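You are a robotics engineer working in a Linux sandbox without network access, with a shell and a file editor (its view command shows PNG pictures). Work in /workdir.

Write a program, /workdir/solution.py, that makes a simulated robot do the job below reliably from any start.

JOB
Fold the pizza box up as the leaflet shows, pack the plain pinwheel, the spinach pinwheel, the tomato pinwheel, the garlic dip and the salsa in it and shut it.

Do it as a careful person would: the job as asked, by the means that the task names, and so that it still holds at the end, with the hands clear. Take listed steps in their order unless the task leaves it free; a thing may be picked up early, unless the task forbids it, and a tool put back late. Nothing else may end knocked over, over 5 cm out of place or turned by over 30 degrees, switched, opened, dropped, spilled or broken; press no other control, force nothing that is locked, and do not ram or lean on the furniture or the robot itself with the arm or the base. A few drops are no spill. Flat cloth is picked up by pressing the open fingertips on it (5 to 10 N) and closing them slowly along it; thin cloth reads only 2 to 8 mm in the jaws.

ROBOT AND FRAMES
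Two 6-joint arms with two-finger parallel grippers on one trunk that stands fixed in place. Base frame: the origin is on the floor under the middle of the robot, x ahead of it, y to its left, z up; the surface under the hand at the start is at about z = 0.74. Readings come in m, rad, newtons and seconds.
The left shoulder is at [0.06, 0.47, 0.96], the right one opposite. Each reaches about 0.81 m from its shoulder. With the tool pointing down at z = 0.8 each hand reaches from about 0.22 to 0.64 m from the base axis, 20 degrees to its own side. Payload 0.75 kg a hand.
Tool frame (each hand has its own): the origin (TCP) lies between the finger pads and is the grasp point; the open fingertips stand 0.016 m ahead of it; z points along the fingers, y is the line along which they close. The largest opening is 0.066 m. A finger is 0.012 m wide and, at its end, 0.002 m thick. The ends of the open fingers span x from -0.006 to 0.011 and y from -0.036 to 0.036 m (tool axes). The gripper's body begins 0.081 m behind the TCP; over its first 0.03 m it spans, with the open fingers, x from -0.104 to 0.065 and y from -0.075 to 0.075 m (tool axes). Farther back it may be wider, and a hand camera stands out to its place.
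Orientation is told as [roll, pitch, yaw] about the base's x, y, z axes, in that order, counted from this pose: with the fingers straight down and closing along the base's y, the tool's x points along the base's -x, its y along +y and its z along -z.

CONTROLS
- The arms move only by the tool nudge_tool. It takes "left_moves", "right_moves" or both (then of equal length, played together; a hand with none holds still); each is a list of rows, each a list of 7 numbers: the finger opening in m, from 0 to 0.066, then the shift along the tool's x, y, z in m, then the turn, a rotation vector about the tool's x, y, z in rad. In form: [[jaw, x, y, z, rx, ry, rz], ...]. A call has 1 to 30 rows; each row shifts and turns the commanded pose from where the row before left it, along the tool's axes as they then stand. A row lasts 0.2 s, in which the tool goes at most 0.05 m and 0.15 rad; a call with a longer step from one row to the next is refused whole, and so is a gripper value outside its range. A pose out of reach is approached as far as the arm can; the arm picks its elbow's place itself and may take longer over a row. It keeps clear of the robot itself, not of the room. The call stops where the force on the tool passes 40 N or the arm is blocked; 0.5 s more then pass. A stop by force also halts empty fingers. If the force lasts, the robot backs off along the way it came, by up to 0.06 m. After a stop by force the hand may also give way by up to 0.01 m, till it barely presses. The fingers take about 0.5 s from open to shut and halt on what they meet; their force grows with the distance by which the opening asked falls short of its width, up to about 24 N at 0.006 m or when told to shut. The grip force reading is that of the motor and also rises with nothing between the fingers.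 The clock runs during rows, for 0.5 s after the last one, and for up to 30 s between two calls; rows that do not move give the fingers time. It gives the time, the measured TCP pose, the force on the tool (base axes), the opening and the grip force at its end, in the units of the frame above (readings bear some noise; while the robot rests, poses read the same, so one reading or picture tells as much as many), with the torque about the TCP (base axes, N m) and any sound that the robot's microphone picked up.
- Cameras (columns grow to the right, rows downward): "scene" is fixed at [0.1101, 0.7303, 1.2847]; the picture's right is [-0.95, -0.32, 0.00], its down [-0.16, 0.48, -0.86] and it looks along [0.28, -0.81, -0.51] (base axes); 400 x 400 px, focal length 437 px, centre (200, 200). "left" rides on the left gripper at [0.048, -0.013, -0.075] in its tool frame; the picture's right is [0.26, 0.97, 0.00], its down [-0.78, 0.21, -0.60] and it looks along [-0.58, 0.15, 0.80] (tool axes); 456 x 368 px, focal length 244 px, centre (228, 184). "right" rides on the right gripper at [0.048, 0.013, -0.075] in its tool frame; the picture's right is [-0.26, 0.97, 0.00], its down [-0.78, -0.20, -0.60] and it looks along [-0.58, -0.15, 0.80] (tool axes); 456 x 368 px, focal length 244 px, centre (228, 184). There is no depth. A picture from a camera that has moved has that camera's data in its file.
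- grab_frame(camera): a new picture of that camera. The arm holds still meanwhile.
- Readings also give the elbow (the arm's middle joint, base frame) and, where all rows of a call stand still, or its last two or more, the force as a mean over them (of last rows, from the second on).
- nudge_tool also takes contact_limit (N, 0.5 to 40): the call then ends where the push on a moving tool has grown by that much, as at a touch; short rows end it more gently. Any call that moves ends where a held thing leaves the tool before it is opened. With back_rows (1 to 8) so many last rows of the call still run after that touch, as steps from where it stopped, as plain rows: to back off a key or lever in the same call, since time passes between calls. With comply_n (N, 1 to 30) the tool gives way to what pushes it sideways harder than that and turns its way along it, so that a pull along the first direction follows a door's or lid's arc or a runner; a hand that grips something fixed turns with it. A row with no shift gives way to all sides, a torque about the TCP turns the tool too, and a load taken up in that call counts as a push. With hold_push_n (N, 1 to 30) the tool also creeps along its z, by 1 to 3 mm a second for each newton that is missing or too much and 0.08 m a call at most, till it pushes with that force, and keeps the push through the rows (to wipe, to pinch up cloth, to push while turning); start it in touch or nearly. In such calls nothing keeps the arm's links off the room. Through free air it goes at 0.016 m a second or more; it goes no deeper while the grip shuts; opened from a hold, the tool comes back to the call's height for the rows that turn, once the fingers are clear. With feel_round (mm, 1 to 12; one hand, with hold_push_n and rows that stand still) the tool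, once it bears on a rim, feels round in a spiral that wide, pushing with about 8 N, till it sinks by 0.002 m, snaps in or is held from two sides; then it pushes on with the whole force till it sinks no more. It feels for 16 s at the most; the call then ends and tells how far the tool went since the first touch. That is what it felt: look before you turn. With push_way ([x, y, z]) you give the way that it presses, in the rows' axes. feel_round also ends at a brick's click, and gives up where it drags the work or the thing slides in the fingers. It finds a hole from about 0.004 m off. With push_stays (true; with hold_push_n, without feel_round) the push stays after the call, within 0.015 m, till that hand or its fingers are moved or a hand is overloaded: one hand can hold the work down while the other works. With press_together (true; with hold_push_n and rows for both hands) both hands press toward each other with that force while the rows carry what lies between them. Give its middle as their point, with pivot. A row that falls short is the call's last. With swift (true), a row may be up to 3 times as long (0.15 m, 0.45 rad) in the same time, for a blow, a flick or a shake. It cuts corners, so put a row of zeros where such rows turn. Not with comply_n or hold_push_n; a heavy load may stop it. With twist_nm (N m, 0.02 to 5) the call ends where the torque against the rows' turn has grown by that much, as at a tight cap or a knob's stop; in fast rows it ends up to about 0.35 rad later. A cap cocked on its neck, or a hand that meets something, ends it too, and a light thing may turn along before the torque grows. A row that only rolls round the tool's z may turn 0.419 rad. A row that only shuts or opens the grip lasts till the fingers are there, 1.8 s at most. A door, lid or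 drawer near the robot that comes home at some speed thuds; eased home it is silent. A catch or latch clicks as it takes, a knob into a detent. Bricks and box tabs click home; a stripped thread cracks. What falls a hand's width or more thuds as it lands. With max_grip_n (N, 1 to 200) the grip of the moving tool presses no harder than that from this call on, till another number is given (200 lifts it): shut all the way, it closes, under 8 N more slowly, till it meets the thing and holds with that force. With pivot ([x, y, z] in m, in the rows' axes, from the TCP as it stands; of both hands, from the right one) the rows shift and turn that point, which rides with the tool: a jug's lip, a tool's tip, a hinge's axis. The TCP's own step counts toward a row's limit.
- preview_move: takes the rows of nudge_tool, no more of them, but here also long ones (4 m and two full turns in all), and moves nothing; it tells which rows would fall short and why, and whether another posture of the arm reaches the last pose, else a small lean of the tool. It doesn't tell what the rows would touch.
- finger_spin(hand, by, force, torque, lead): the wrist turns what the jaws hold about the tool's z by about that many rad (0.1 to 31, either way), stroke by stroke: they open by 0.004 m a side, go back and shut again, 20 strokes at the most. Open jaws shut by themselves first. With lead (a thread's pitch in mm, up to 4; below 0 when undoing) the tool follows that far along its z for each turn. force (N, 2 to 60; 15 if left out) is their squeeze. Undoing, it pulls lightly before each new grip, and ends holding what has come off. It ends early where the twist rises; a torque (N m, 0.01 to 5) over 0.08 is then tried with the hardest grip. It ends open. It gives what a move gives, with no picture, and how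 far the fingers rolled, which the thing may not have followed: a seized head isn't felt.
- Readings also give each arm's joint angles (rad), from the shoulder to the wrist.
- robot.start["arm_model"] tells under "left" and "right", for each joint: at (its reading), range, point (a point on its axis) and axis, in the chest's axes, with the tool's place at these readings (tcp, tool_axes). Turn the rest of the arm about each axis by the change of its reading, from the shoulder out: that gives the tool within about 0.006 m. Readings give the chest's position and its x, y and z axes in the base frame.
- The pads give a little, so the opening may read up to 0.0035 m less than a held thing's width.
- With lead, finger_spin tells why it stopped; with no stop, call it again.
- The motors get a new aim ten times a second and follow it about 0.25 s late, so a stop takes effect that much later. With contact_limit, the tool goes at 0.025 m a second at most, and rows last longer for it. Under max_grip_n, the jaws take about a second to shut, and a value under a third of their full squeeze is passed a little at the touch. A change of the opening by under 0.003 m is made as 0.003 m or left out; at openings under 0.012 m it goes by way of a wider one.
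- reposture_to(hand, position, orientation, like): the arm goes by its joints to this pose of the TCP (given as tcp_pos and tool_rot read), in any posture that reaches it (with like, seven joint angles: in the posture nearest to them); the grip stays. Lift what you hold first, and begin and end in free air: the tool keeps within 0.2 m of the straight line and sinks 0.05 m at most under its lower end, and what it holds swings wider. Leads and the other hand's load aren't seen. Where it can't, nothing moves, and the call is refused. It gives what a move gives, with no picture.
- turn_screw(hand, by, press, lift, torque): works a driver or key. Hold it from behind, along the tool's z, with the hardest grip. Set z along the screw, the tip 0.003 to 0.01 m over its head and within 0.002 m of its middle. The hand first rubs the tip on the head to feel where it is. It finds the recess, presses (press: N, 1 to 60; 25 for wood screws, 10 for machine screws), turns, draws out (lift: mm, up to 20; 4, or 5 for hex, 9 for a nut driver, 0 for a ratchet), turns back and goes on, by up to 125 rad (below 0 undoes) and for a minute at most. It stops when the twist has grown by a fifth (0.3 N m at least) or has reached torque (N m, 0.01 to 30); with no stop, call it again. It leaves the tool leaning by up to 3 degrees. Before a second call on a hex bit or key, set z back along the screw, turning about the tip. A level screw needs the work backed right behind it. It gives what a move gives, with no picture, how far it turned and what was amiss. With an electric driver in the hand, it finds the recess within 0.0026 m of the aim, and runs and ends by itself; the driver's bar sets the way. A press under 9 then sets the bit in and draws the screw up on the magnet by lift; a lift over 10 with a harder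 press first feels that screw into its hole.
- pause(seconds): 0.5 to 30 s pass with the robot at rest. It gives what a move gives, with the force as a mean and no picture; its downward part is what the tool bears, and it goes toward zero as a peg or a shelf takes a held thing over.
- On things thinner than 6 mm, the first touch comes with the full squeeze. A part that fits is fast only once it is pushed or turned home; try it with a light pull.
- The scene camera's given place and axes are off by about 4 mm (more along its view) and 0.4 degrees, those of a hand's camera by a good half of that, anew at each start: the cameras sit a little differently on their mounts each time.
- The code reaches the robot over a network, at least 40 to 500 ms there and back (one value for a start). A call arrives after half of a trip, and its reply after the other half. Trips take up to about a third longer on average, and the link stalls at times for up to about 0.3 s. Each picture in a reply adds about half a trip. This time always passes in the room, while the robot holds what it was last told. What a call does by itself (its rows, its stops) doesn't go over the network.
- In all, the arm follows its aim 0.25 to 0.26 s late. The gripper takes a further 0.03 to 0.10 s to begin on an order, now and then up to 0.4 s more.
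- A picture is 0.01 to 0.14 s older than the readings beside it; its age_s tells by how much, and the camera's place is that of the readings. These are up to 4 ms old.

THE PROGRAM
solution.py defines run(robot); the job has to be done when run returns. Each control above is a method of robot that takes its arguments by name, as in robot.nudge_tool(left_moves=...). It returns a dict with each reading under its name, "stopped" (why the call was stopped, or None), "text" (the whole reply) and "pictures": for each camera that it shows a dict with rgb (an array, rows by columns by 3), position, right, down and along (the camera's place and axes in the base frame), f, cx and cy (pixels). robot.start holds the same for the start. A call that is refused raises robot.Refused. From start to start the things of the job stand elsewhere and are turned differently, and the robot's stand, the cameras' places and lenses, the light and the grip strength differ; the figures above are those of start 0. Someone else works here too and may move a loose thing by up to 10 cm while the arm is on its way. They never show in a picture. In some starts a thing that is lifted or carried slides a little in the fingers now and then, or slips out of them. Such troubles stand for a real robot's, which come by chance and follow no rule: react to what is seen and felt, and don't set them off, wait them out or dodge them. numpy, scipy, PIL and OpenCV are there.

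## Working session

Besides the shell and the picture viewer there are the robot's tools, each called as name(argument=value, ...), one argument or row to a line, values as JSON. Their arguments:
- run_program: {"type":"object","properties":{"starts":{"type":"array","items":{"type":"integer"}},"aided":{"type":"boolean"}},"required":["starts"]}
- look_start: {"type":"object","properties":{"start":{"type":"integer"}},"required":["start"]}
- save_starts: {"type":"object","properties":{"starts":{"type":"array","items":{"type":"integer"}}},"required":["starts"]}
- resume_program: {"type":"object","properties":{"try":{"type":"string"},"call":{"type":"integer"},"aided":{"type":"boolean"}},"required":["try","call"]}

Start 0 reads:
t: 0.0
left_tcp_pos: [0.3581, 0.3468, 1.0695]
left_tool_rot: [0.009, 0.017, -0.004]
left_force: [1.3, 0.0, -0.2]
left_moment: [-0.06, -0.01, 0.04]
left_width: 0.066
left_gripper_force: 0.1
left_joint angles: [0.393, -0.11, 0.0, 1.665, -0.002, 1.606, 0.389]
left_elbow: [0.084, 0.4599, 1.2651]
right_tcp_pos: [0.2829, -0.0514, 0.9439]
right_tool_rot: [-0.021, 0.011, 0.007]
right_force: [0.2, 0.1, -0.4]
right_moment: [0.04, 0.01, -0.05]
right_width: 0.066
right_gripper_force: 0.1
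right_joint angles: [1.082, 0.454, 0.0, 1.318, 0.0, 1.395, 1.073]
right_elbow: [0.1471, -0.3071, 1.204]
chest position: [-0.0, 0.0, 0.96]
chest axes: [[1.0, 0.0, 0.0], [0.0, 1.0, 0.0], [0.0, 0.0, 1.0]]
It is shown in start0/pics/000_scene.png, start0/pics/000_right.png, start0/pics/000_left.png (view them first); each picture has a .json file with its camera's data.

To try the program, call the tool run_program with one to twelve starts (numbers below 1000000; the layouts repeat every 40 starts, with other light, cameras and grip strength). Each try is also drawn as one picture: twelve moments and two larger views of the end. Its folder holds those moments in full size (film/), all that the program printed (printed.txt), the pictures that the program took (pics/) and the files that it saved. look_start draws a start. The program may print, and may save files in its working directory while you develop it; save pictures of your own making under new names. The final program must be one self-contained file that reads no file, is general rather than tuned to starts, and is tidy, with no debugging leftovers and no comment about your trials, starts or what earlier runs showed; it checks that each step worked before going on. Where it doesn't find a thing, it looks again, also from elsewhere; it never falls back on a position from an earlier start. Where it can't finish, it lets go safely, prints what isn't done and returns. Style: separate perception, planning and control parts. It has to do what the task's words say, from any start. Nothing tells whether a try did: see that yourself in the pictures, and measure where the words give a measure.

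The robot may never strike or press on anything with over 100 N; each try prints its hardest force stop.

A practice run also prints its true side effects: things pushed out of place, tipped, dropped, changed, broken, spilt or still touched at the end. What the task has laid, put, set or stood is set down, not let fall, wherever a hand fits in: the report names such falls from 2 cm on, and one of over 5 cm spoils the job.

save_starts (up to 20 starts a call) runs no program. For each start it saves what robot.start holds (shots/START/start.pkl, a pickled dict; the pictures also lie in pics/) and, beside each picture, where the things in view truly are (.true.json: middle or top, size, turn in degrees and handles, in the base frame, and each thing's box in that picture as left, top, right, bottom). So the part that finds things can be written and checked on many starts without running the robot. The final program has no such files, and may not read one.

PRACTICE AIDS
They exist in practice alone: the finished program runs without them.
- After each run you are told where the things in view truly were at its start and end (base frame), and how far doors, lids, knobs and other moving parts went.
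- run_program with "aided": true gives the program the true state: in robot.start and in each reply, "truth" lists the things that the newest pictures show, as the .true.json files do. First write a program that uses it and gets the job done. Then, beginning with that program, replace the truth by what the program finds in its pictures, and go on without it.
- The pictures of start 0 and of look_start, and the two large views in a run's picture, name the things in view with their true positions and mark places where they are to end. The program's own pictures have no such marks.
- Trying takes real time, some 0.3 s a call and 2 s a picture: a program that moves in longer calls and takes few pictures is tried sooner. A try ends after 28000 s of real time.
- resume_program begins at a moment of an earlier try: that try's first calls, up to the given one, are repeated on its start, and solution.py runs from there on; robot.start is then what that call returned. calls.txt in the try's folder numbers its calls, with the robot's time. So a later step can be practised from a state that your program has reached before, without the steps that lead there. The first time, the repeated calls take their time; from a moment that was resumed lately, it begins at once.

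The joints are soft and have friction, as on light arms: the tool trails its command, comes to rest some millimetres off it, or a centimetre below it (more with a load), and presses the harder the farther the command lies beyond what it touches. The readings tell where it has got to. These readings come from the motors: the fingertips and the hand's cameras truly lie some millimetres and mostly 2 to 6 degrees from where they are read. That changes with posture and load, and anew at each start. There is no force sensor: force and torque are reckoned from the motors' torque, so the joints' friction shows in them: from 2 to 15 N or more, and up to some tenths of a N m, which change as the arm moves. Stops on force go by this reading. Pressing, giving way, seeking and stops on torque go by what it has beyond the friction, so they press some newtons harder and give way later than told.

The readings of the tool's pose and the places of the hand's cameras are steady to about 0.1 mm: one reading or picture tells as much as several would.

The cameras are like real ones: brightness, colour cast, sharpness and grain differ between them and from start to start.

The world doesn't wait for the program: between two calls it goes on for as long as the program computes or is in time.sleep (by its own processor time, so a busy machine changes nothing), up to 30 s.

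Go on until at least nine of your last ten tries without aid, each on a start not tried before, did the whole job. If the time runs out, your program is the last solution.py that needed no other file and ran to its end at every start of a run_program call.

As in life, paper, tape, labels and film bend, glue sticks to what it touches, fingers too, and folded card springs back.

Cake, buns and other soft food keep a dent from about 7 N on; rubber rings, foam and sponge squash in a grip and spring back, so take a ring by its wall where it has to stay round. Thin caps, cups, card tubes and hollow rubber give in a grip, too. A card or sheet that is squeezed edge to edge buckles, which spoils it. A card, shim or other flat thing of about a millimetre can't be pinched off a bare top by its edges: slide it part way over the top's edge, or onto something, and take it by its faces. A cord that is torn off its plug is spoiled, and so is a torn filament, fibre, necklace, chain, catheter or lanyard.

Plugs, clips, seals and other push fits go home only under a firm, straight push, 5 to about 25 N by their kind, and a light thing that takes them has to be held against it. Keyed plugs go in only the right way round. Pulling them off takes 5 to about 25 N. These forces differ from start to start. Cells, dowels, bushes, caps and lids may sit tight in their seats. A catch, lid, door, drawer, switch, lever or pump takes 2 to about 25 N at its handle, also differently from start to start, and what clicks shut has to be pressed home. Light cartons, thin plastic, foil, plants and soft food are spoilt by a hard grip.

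```bash
cd /workdir; ls -laR . | head -50; cat start0/pics/*.json; nproc; free -g; python3 -V
```

```text
.:
total 16
drwxr-xr-x  4 agent agent 4096 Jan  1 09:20 .
drwxr-xr-x 22 root  root  4096 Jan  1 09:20 ..
drwxr-xr-x  2 agent agent 4096 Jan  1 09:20 pics
drwxr-xr-x  3 agent agent 4096 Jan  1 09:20 start0

./pics:
total 8
drwxr-xr-x 2 agent agent 4096 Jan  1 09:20 .
drwxr-xr-x 4 agent agent 4096 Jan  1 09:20 ..

./start0:
total 12
drwxr-xr-x 3 agent agent 4096 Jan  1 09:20 .
drwxr-xr-x 4 agent agent 4096 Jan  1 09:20 ..
drwxr-xr-x 2 agent agent 4096 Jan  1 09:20 pics

./start0/pics:
total 776
drwxr-xr-x 2 agent agent   4096 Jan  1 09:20 .
drwxr-xr-x 3 agent agent   4096 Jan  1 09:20 ..
-rw-r--r-- 1 agent agent    198 Jan  1  1970 000_left.json
-rw-r--r-- 1 agent agent 260035 Jan  1  1970 000_left.png
-rw-r--r-- 1 agent agent    198 Jan  1  1970 000_right.json
-rw-r--r-- 1 agent agent 262322 Jan  1  1970 000_right.png
-rw-r--r-- 1 agent agent    196 Jan  1  1970 000_scene.json
-rw-r--r-- 1 agent agent 243906 Jan  1  1970 000_scene.png
{"position": [0.3109, 0.3334, 1.1451], "right": [-0.2534, 0.9673, 0.0132], "down": [0.7854, 0.1977, 0.5866], "along": [0.5648, 0.1589, -0.8098], "f": 244.3, "cx": 228.0, "cy": 184.0, "age_s": 0.043}{"position": [0.2363, -0.0371, 1.0187], "right": [0.248, 0.9685, -0.022], "down": [0.7826, -0.1869, 0.5938], "along": [0.571, -0.1644, -0.8043], "f": 244.3, "cx": 228.0, "cy": 184.0, "age_s": 0.047}{"position": [0.1101, 0.7303, 1.2847], "right": [-0.9471, -0.321, 0.0], "down": [-0.1638, 0.4833, -0.86], "along": [0.2761, -0.8145, -0.5103], "f": 437.3, "cx": 200.0, "cy": 200.0, "age_s": 0.072}2
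               total        used        free      shared  buff/cache   available
Mem:               3           0           3           0           0           3
Swap:              0           0           0
Python 3.13.15
```

View /workdir/start0/pics/000_scene.png

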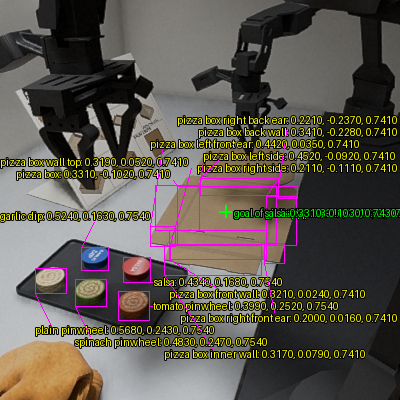

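View /workdir/start0/pics/000_right.png

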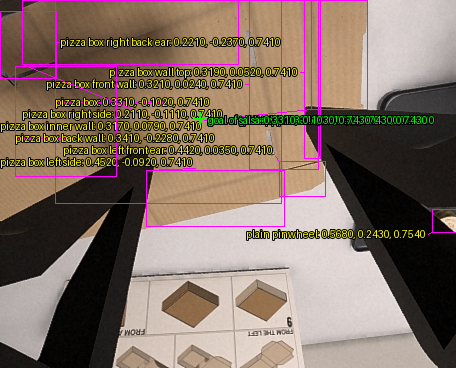

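View /workdir/start0/pics/000_left.png

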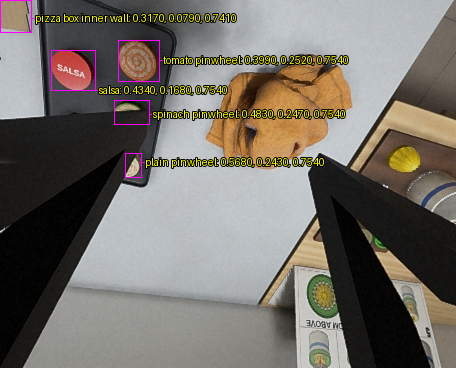

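save_starts(
  starts=[0,1,2,3,4,5,6,7,8,9,10,11,12,13,14,15,16,17,18,19],
)

```text
shots/0: start.pkl, pics/000_scene.true.json, pics/000_right.true.json, pics/000_left.true.json
shots/1: start.pkl, pics/000_scene.true.json, pics/000_right.true.json, pics/000_left.true.json
shots/2: start.pkl, pics/000_scene.true.json, pics/000_right.true.json, pics/000_left.true.json
shots/3: start.pkl, pics/000_scene.true.json, pics/000_right.true.json, pics/000_left.true.json
shots/4: start.pkl, pics/000_scene.true.json, pics/000_right.true.json, pics/000_left.true.json
shots/5: start.pkl, pics/000_scene.true.json, pics/000_right.true.json, pics/000_left.true.json
shots/6: start.pkl, pics/000_scene.true.json, pics/000_right.true.json, pics/000_left.true.json
shots/7: start.pkl, pics/000_scene.true.json, pics/000_right.true.json, pics/000_left.true.json
shots/8: start.pkl, pics/000_scene.true.json, pics/000_right.true.json, pics/000_left.true.json
shots/9: start.pkl, pics/000_scene.true.json, pics/000_right.true.json, pics/000_left.true.json
shots/10: start.pkl, pics/000_scene.true.json, pics/000_right.true.json, pics/000_left.true.json
shots/11: start.pkl, pics/000_scene.true.json, pics/000_right.true.json, pics/000_left.true.json
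shots/12: start.pkl, pics/000_scene.true.json, pics/000_right.true.json, pics/000_left.true.json
shots/13: start.pkl, pics/000_scene.true.json, pics/000_right.true.json, pics/000_left.true.json
shots/14: start.pkl, pics/000_scene.true.json, pics/000_right.true.json, pics/000_left.true.json
shots/15: start.pkl, pics/000_scene.true.json, pics/000_right.true.json, pics/000_left.true.json
shots/16: start.pkl, pics/000_scene.true.json, pics/000_right.true.json, pics/000_left.true.json
shots/17: start.pkl, pics/000_scene.true.json, pics/000_right.true.json, pics/000_left.true.json
shots/18: start.pkl, pics/000_scene.true.json, pics/000_right.true.json, pics/000_left.true.json
shots/19: start.pkl, pics/000_scene.true.json, pics/000_right.true.json, pics/000_left.true.json
```

look_start(
  start=1,
)

```text
t: 0.0
left_tcp_pos: [0.3953, 0.3279, 1.0094]
left_tool_rot: [0.007, 0.016, -0.002]
left_force: [-0.5, -0.5, 0.6]
left_moment: [0.01, -0.02, 0.0]
left_width: 0.0659
left_gripper_force: 0.0
left_joint angles: [0.401, 0.042, 0.0, 1.691, 0.0, 1.428, 0.398]
left_elbow: [0.126, 0.4419, 1.2569]
right_tcp_pos: [0.3495, -0.0349, 0.9679]
right_tool_rot: [-0.017, 0.012, 0.011]
right_force: [-0.3, -2.0, 0.2]
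right_moment: [0.03, 0.03, 0.0]
right_width: 0.0659
right_gripper_force: 0.1
right_joint angles: [0.983, 0.641, 0.0, 0.923, 0.002, 1.6, 0.972]
right_elbow: [0.1859, -0.281, 1.1649]
chest position: [-0.0, 0.0, 0.96]
chest axes: [[1.0, 0.0004, 0.0], [-0.0004, 1.0, 0.0], [0.0, 0.0, 1.0]]
pictures: runs/002_start1/pics/000_scene.png, runs/002_start1/pics/000_right.png, runs/002_start1/pics/000_left.png
```

```bash
cd /workdir; ls -R shots/0; python3 -c "
import json
for c in ['scene','right','left']:
    d=json.load(open(f'shots/0/pics/000_{c}.true.json'))
    print(c)
    if isinstance(d,dict):
        for k,v in d.items(): print(k,v)
    else:
        for v in d: print(v)
import pickle
s=pickle.load(open('shots/0/start.pkl','rb'))
for k,v in s.items():
    if k!='pictures': print(k,v)
print({k:{a:(b.shape if hasattr(b,'shape') else b) for a,b in v.items()} for k,v in s['pictures'].items()})
"
```

```text
shots/0:
pics
start.pkl

shots/0/pics:
000_left.json
000_left.png
000_left.true.json
000_right.json
000_right.png
000_right.true.json
000_scene.json
000_scene.png
000_scene.true.json
scene
time_s 0.0
things [{'name': 'pizza box', 'centre': [0.331, -0.102, 0.741], 'size': [0.193, 0.203, 0.003], 'yaw': -175.0, 'tilt': 0, 'foot_top_z': [0.74, 0.743], 'box': [177, 186, 276, 244]}, {'name': 'plain pinwheel', 'centre': [0.568, 0.243, 0.754], 'size': [0.05, 0.05, 0.02], 'yaw': -93.0, 'tilt': 0, 'foot_top_z': [0.744, 0.764], 'box': [35, 268, 66, 293]}, {'name': 'pizza box inside', 'top': [0.331, -0.103, 0.743], 'size': [0.166, 0.166], 'yaw': -175.0}, {'name': 'spinach pinwheel', 'centre': [0.483, 0.247, 0.754], 'size': [0.05, 0.05, 0.02], 'yaw': -23.0, 'tilt': 0, 'foot_top_z': [0.744, 0.764], 'box': [75, 279, 106, 306]}, {'name': 'tomato pinwheel', 'centre': [0.399, 0.252, 0.754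], 'size': [0.05, 0.05, 0.02], 'yaw': 47.0, 'tilt': 0, 'foot_top_z': [0.744, 0.764], 'box': [118, 291, 149, 320]}, {'name': 'garlic dip', 'centre': [0.524, 0.163, 0.754], 'size': [0.049, 0.049, 0.02], 'yaw': 87.0, 'tilt': 0, 'foot_top_z': [0.744, 0.764], 'box': [81, 247, 108, 270]}, {'name': 'salsa', 'centre': [0.434, 0.168, 0.754], 'size': [0.049, 0.049, 0.02], 'yaw': 87.0, 'tilt': 0, 'foot_top_z': [0.744, 0.764], 'box': [123, 257, 150, 282]}, {'name': 'pizza box front wall', 'centre': [0.321, 0.024, 0.741], 'moves': 'turns', 'axis': [1.0, 0.08, 0.0], 'pivot': [0.323, 0.0, 0.741], 'now': -0.0, 'shut_open': [90.0, 0.0], 'box': [169, 230, 266, 259]}, {'name': 'pizza box right side', 'centre': [0.211, -0.111, 0.741], 'moves': 'turns', 'axis': [-0.08, 1.0, 0.0], 'pivot': [0.235, -0.109, 0.741], 'now': 0.0, 'shut_open': [90.0, 0.0], 'box': [266, 196, 296, 245]}, {'name': 'pizza box right front ear', 'centre': [0.2, 0.016, 0.741], 'handles': [[0.203, 0.039, 0.741]], 'moves': 'turns', 'axis': [1.0, 0.08, 0.0], 'pivot': [0.202, -0.014, 0.741], 'now': -0.0, 'shut_open': [90.0, 0.0], 'box': [264, 243, 284, 263]}, {'name': 'pizza box wall top', 'centre': [0.319, 0.052, 0.741], 'moves': 'turns', 'axis': [1.0, 0.08, 0.0], 'pivot': [0.319, 0.048, 0.741], 'now': -0.0, 'shut_open': [90.0, 0.0], 'box': [170, 244, 261, 259]}, {'name': 'pizza box inner wall', 'centre': [0.317, 0.079, 0.741], 'handles': [[0.316, 0.095, 0.741]], 'moves': 'turns', 'axis': [1.0, 0.08, 0.0], 'pivot': [0.319, 0.055, 0.741], 'now': 0.0, 'shut_open': [90.0, 0.0], 'box': [164, 245, 261, 275]}, {'name': 'pizza box left side', 'centre': [0.452, -0.092, 0.741], 'moves': 'turns', 'axis': [0.08, -1.0, 0.0], 'pivot': [0.427, -0.094, 0.741], 'now': 0.0, 'shut_open': [90.0, 0.0], 'box': [155, 185, 199, 230]}, {'name': 'pizza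 box left front ear', 'centre': [0.442, 0.035, 0.741], 'handles': [[0.43, 0.057, 0.741]], 'moves': 'turns', 'axis': [1.0, 0.08, 0.0], 'pivot': [0.445, 0.006, 0.741], 'now': -0.0, 'shut_open': [90.0, 0.0], 'box': [150, 226, 175, 246]}, {'name': 'pizza box back wall', 'centre': [0.341, -0.228, 0.741], 'moves': 'turns', 'axis': [-1.0, -0.08, 0.0], 'pivot': [0.339, -0.203, 0.741], 'now': -0.0, 'shut_open': [90.0, 0.0], 'box': [200, 178, 278, 195]}, {'name': 'pizza box right back ear', 'centre': [0.221, -0.237, 0.741], 'handles': [[0.227, -0.257, 0.741]], 'moves': 'turns', 'axis': [-1.0, -0.08, 0.0], 'pivot': [0.218, -0.209, 0.741], 'now': 0.0, 'shut_open': [90.0, 0.0], 'box': [278, 186, 297, 198]}]
right
time_s 0.0
things [{'name': 'pizza box', 'centre': [0.331, -0.102, 0.741], 'size': [0.193, 0.203, 0.003], 'yaw': -175.0, 'tilt': 0, 'foot_top_z': [0.74, 0.743], 'box': [55, 0, 281, 203]}, {'name': 'plain pinwheel', 'centre': [0.568, 0.243, 0.754], 'size': [0.05, 0.05, 0.02], 'yaw': -93.0, 'tilt': 0, 'foot_top_z': [0.744, 0.764], 'box': [432, 209, 456, 232]}, {'name': 'pizza box inside', 'top': [0.331, -0.103, 0.743], 'size': [0.166, 0.166], 'yaw': -175.0}, {'name': 'spinach pinwheel', 'centre': [0.483, 0.247, 0.754], 'size': [0.05, 0.05, 0.02], 'yaw': -23.0, 'tilt': 0, 'foot_top_z': [0.744, 0.764]}, {'name': 'tomato pinwheel', 'centre': [0.399, 0.252, 0.754], 'size': [0.05, 0.05, 0.02], 'yaw': 47.0, 'tilt': 0, 'foot_top_z': [0.744, 0.764]}, {'name': 'garlic dip', 'centre': [0.524, 0.163, 0.754], 'size': [0.049, 0.049, 0.02], 'yaw': 87.0, 'tilt': 0, 'foot_top_z': [0.744, 0.764]}, {'name': 'salsa', 'centre': [0.434, 0.168, 0.754], 'size': [0.049, 0.049, 0.02], 'yaw': 87.0, 'tilt': 0, 'foot_top_z': [0.744, 0.764]}, {'name': 'pizza box front wall', 'centre': [0.321, 0.024, 0.741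], 'moves': 'turns', 'axis': [1.0, 0.08, 0.0], 'pivot': [0.323, 0.0, 0.741], 'now': -0.0, 'shut_open': [90.0, 0.0], 'box': [249, 0, 318, 169]}, {'name': 'pizza box right side', 'centre': [0.211, -0.111, 0.741], 'moves': 'turns', 'axis': [-0.08, 1.0, 0.0], 'pivot': [0.235, -0.109, 0.741], 'now': 0.0, 'shut_open': [90.0, 0.0], 'box': [22, 0, 238, 64]}, {'name': 'pizza box right front ear', 'centre': [0.2, 0.016, 0.741], 'handles': [[0.203, 0.039, 0.741]], 'moves': 'turns', 'axis': [1.0, 0.08, 0.0], 'pivot': [0.202, -0.014, 0.741], 'now': -0.0, 'shut_open': [90.0, 0.0]}, {'name': 'pizza box wall top', 'centre': [0.319, 0.052, 0.741], 'moves': 'turns', 'axis': [1.0, 0.08, 0.0], 'pivot': [0.319, 0.048, 0.741], 'now': -0.0, 'shut_open': [90.0, 0.0], 'box': [304, 0, 320, 158]}, {'name': 'pizza box inner wall', 'centre': [0.317, 0.079, 0.741], 'handles': [[0.316, 0.095, 0.741]], 'moves': 'turns', 'axis': [1.0, 0.08, 0.0], 'pivot': [0.319, 0.055, 0.741], 'now': 0.0, 'shut_open': [90.0, 0.0], 'box': [311, 0, 367, 109]}, {'name': 'pizza box left side', 'centre': [0.452, -0.092, 0.741], 'moves': 'turns', 'axis': [0.08, -1.0, 0.0], 'pivot': [0.427, -0.094, 0.741], 'now': 0.0, 'shut_open': [90.0, 0.0], 'box': [146, 170, 284, 226]}, {'name': 'pizza box left front ear', 'centre': [0.442, 0.035, 0.741], 'handles': [[0.43, 0.057, 0.741]], 'moves': 'turns', 'axis': [1.0, 0.08, 0.0], 'pivot': [0.445, 0.006, 0.741], 'now': -0.0, 'shut_open': [90.0, 0.0], 'box': [279, 161, 325, 196]}, {'name': 'pizza box back wall', 'centre': [0.341, -0.228, 0.741], 'moves': 'turns', 'axis': [-1.0, -0.08, 0.0], 'pivot': [0.339, -0.203, 0.741], 'now': -0.0, 'shut_open': [90.0, 0.0], 'box': [15, 66, 116, 176]}, {'name': 'pizza box right back ear', 'centre': [0.221, -0.237, 0.741], 'handles': [[0.227, -0.257, 0.741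]], 'moves': 'turns', 'axis': [-1.0, -0.08, 0.0], 'pivot': [0.218, -0.209, 0.741], 'now': 0.0, 'shut_open': [90.0, 0.0], 'box': [0, 11, 56, 78]}]
left
time_s 0.0
things [{'name': 'pizza box', 'centre': [0.331, -0.102, 0.741], 'size': [0.193, 0.203, 0.003], 'yaw': -175.0, 'tilt': 0, 'foot_top_z': [0.74, 0.743]}, {'name': 'plain pinwheel', 'centre': [0.568, 0.243, 0.754], 'size': [0.05, 0.05, 0.02], 'yaw': -93.0, 'tilt': 0, 'foot_top_z': [0.744, 0.764], 'box': [125, 153, 141, 177]}, {'name': 'pizza box inside', 'top': [0.331, -0.103, 0.743], 'size': [0.166, 0.166], 'yaw': -175.0}, {'name': 'spinach pinwheel', 'centre': [0.483, 0.247, 0.754], 'size': [0.05, 0.05, 0.02], 'yaw': -23.0, 'tilt': 0, 'foot_top_z': [0.744, 0.764], 'box': [114, 100, 149, 124]}, {'name': 'tomato pinwheel', 'centre': [0.399, 0.252, 0.754], 'size': [0.05, 0.05, 0.02], 'yaw': 47.0, 'tilt': 0, 'foot_top_z': [0.744, 0.764], 'box': [118, 40, 159, 81]}, {'name': 'garlic dip', 'centre': [0.524, 0.163, 0.754], 'size': [0.049, 0.049, 0.02], 'yaw': 87.0, 'tilt': 0, 'foot_top_z': [0.744, 0.764]}, {'name': 'salsa', 'centre': [0.434, 0.168, 0.754], 'size': [0.049, 0.049, 0.02], 'yaw': 87.0, 'tilt': 0, 'foot_top_z': [0.744, 0.764], 'box': [51, 50, 95, 90]}, {'name': 'pizza box front wall', 'centre': [0.321, 0.024, 0.741], 'moves': 'turns', 'axis': [1.0, 0.08, 0.0], 'pivot': [0.323, 0.0, 0.741], 'now': -0.0, 'shut_open': [90.0, 0.0]}, {'name': 'pizza box right side', 'centre': [0.211, -0.111, 0.741], 'moves': 'turns', 'axis': [-0.08, 1.0, 0.0], 'pivot': [0.235, -0.109, 0.741], 'now': 0.0, 'shut_open': [90.0, 0.0]}, {'name': 'pizza box right front ear', 'centre': [0.2, 0.016, 0.741], 'handles': [[0.203, 0.039, 0.741]], 'moves': 'turns', 'axis': [1.0, 0.08, 0.0], 'pivot': [0.202, -0.014, 0.741], 'now': -0.0, 'shut_open':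 [90.0, 0.0]}, {'name': 'pizza box wall top', 'centre': [0.319, 0.052, 0.741], 'moves': 'turns', 'axis': [1.0, 0.08, 0.0], 'pivot': [0.319, 0.048, 0.741], 'now': -0.0, 'shut_open': [90.0, 0.0]}, {'name': 'pizza box inner wall', 'centre': [0.317, 0.079, 0.741], 'handles': [[0.316, 0.095, 0.741]], 'moves': 'turns', 'axis': [1.0, 0.08, 0.0], 'pivot': [0.319, 0.055, 0.741], 'now': 0.0, 'shut_open': [90.0, 0.0], 'box': [0, 0, 31, 32]}, {'name': 'pizza box left side', 'centre': [0.452, -0.092, 0.741], 'moves': 'turns', 'axis': [0.08, -1.0, 0.0], 'pivot': [0.427, -0.094, 0.741], 'now': 0.0, 'shut_open': [90.0, 0.0]}, {'name': 'pizza box left front ear', 'centre': [0.442, 0.035, 0.741], 'handles': [[0.43, 0.057, 0.741]], 'moves': 'turns', 'axis': [1.0, 0.08, 0.0], 'pivot': [0.445, 0.006, 0.741], 'now': -0.0, 'shut_open': [90.0, 0.0]}, {'name': 'pizza box back wall', 'centre': [0.341, -0.228, 0.741], 'moves': 'turns', 'axis': [-1.0, -0.08, 0.0], 'pivot': [0.339, -0.203, 0.741], 'now': -0.0, 'shut_open': [90.0, 0.0]}, {'name': 'pizza box right back ear', 'centre': [0.221, -0.237, 0.741], 'handles': [[0.227, -0.257, 0.741]], 'moves': 'turns', 'axis': [-1.0, -0.08, 0.0], 'pivot': [0.218, -0.209, 0.741], 'now': 0.0, 'shut_open': [90.0, 0.0]}]
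stopped None
text t: 0.0
left_tcp_pos: [0.3581, 0.3468, 1.0695]
left_tool_rot: [0.009, 0.017, -0.004]
left_force: [1.3, 0.0, -0.2]
left_moment: [-0.06, -0.01, 0.04]
left_width: 0.066
left_gripper_force: 0.1
left_joint angles: [0.393, -0.11, 0.0, 1.665, -0.002, 1.606, 0.389]
left_elbow: [0.084, 0.4599, 1.2651]
right_tcp_pos: [0.2829, -0.0514, 0.9439]
right_tool_rot: [-0.021, 0.011, 0.007]
right_force: [0.2, 0.1, -0.4]
right_moment: [0.04, 0.01, -0.05]
right_width: 0.066
right_gripper_force: 0.1
right_joint angles: [1.082, 0.454, 0.0, 1.318, 0.0, 1.395, 1.073]
right_elbow: [0.1471, -0.3071, 1.204]
chest position: [-0.0, 0.0, 0.96]
chest axes: [[1.0, 0.0, 0.0], [0.0, 1.0, 0.0], [0.0, 0.0, 1.0]]
t 0.0
left_tcp_pos [0.3581, 0.3468, 1.0695]
left_tool_rot [0.009, 0.017, -0.004]
left_force [1.3, 0.0, -0.2]
left_moment [-0.06, -0.01, 0.04]
left_width 0.066
left_gripper_force 0.1
left_joint angles [0.393, -0.11, 0.0, 1.665, -0.002, 1.606, 0.389]
left_elbow [0.084, 0.4599, 1.2651]
right_tcp_pos [0.2829, -0.0514, 0.9439]
right_tool_rot [-0.021, 0.011, 0.007]
right_force [0.2, 0.1, -0.4]
right_moment [0.04, 0.01, -0.05]
right_width 0.066
right_gripper_force 0.1
right_joint angles [1.082, 0.454, 0.0, 1.318, 0.0, 1.395, 1.073]
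right_elbow [0.1471, -0.3071, 1.204]
chest position [-0.0, 0.0, 0.96]
chest axes [[1.0, 0.0, 0.0], [0.0, 1.0, 0.0], [0.0, 0.0, 1.0]]
arm_model {'left': {'at': [0.3927, -0.10943, 0.0, 1.66574, -0.00122, 1.60483, 0.38903], 'range': [[-3.05433, 3.05433], [-1.81514, 1.22173], [0.0, 0.0], [0.03491, 3.10669], [-3.05433, 3.05433], [-1.8326, 2.19911], [-3.05433, 3.05433]], 'point': [[0.06, 0.47, -0.048], [0.06, 0.47, 0.0], [0.06, 0.47, 0.0], [0.0844, 0.4599, 0.3047], [0.2692, 0.3834, 0.3076], [0.3615, 0.3451, 0.3091], [0.3597, 0.346, 0.2043]], 'axis': [[0.0, 0.0, -1.0], [0.3827, 0.9239, 0.0], [0.0, 0.0, 0.0], [0.3827, 0.9239, 0.0], [-0.9238, 0.3827, -0.0145], [0.3827, 0.9239, 0.0012], [0.0176, -0.0086, 0.9998]], 'slides': [False, False, False, False, False, False, False], 'tcp': [0.3581, 0.3468, 0.1094], 'tool_axes': [[-0.9999, 0.0028, 0.0168], [0.003, 1.0, 0.0085], [-0.0168, 0.0086, -0.9998]]}, 'right': {'at': [1.08193, 0.45396, 0.0, 1.31807, -0.00035, 1.39365, 1.07355], 'range': [[-3.05433, 3.05433], [-1.81514, 1.22173], [0.0, 0.0], [0.03491, 3.10669], [-3.05433, 3.05433], [-1.8326, 2.19911], [-3.05433, 3.05433]], 'point': [[0.06, -0.47, -0.048], [0.06, -0.47, 0.0], [0.06, -0.47, 0.0], [0.1469, -0.3066, 0.2435], [0.2389, -0.1336, 0.2035], [0.2849, -0.0471, 0.1836], [0.2838, -0.0493, 0.0788]], 'axis': [[0.0, 0.0, 1.0], [-0.8829, 0.4696, 0.0], [0.0, 0.0, 0.0], [-0.8829, 0.4696, 0.0], [0.4601, 0.8651, -0.1999], [-0.8829, 0.4695, -0.0003], [-0.0111, -0.0214, -0.9997]], 'slides': [False, False, False, False, False, False, False], 'tcp': [0.2828, -0.0514, -0.0161], 'tool_axes': [[-0.9999, -0.0076, 0.0104], [-0.0078, 0.9997, -0.0213], [-0.0103, -0.0214, -0.9997]]}}
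{'scene': {'position': (3,), 'right': (3,), 'down': (3,), 'along': (3,), 'f': 437.3, 'cx': 200.0, 'cy': 200.0, 'age_s': 0.072, 'rgb': (400, 400, 3)}, 'right': {'position': (3,), 'right': (3,), 'down': (3,), 'along': (3,), 'f': 244.3, 'cx': 228.0, 'cy': 184.0, 'age_s': 0.047, 'rgb': (368, 456, 3)}, 'left': {'position': (3,), 'right': (3,), 'down': (3,), 'along': (3,), 'f': 244.3, 'cx': 228.0, 'cy': 184.0, 'age_s': 0.043, 'rgb': (368, 456, 3)}}
```

```bash
cd /workdir; mkdir -p tmp; python3 -c "
from PIL import Image
W=Image.new('RGB',(2000,1600))
for i in range(20):
    W.paste(Image.open(f'shots/{i}/pics/000_scene.png'),((i%5)*400,(i//5)*400))
W.save('tmp/scenes.png')
Image.open('shots/0/pics/000_scene.png').resize((1200,1200),Image.LANCZOS).save('tmp/s0.png')
"
```

```text
(no output)
```

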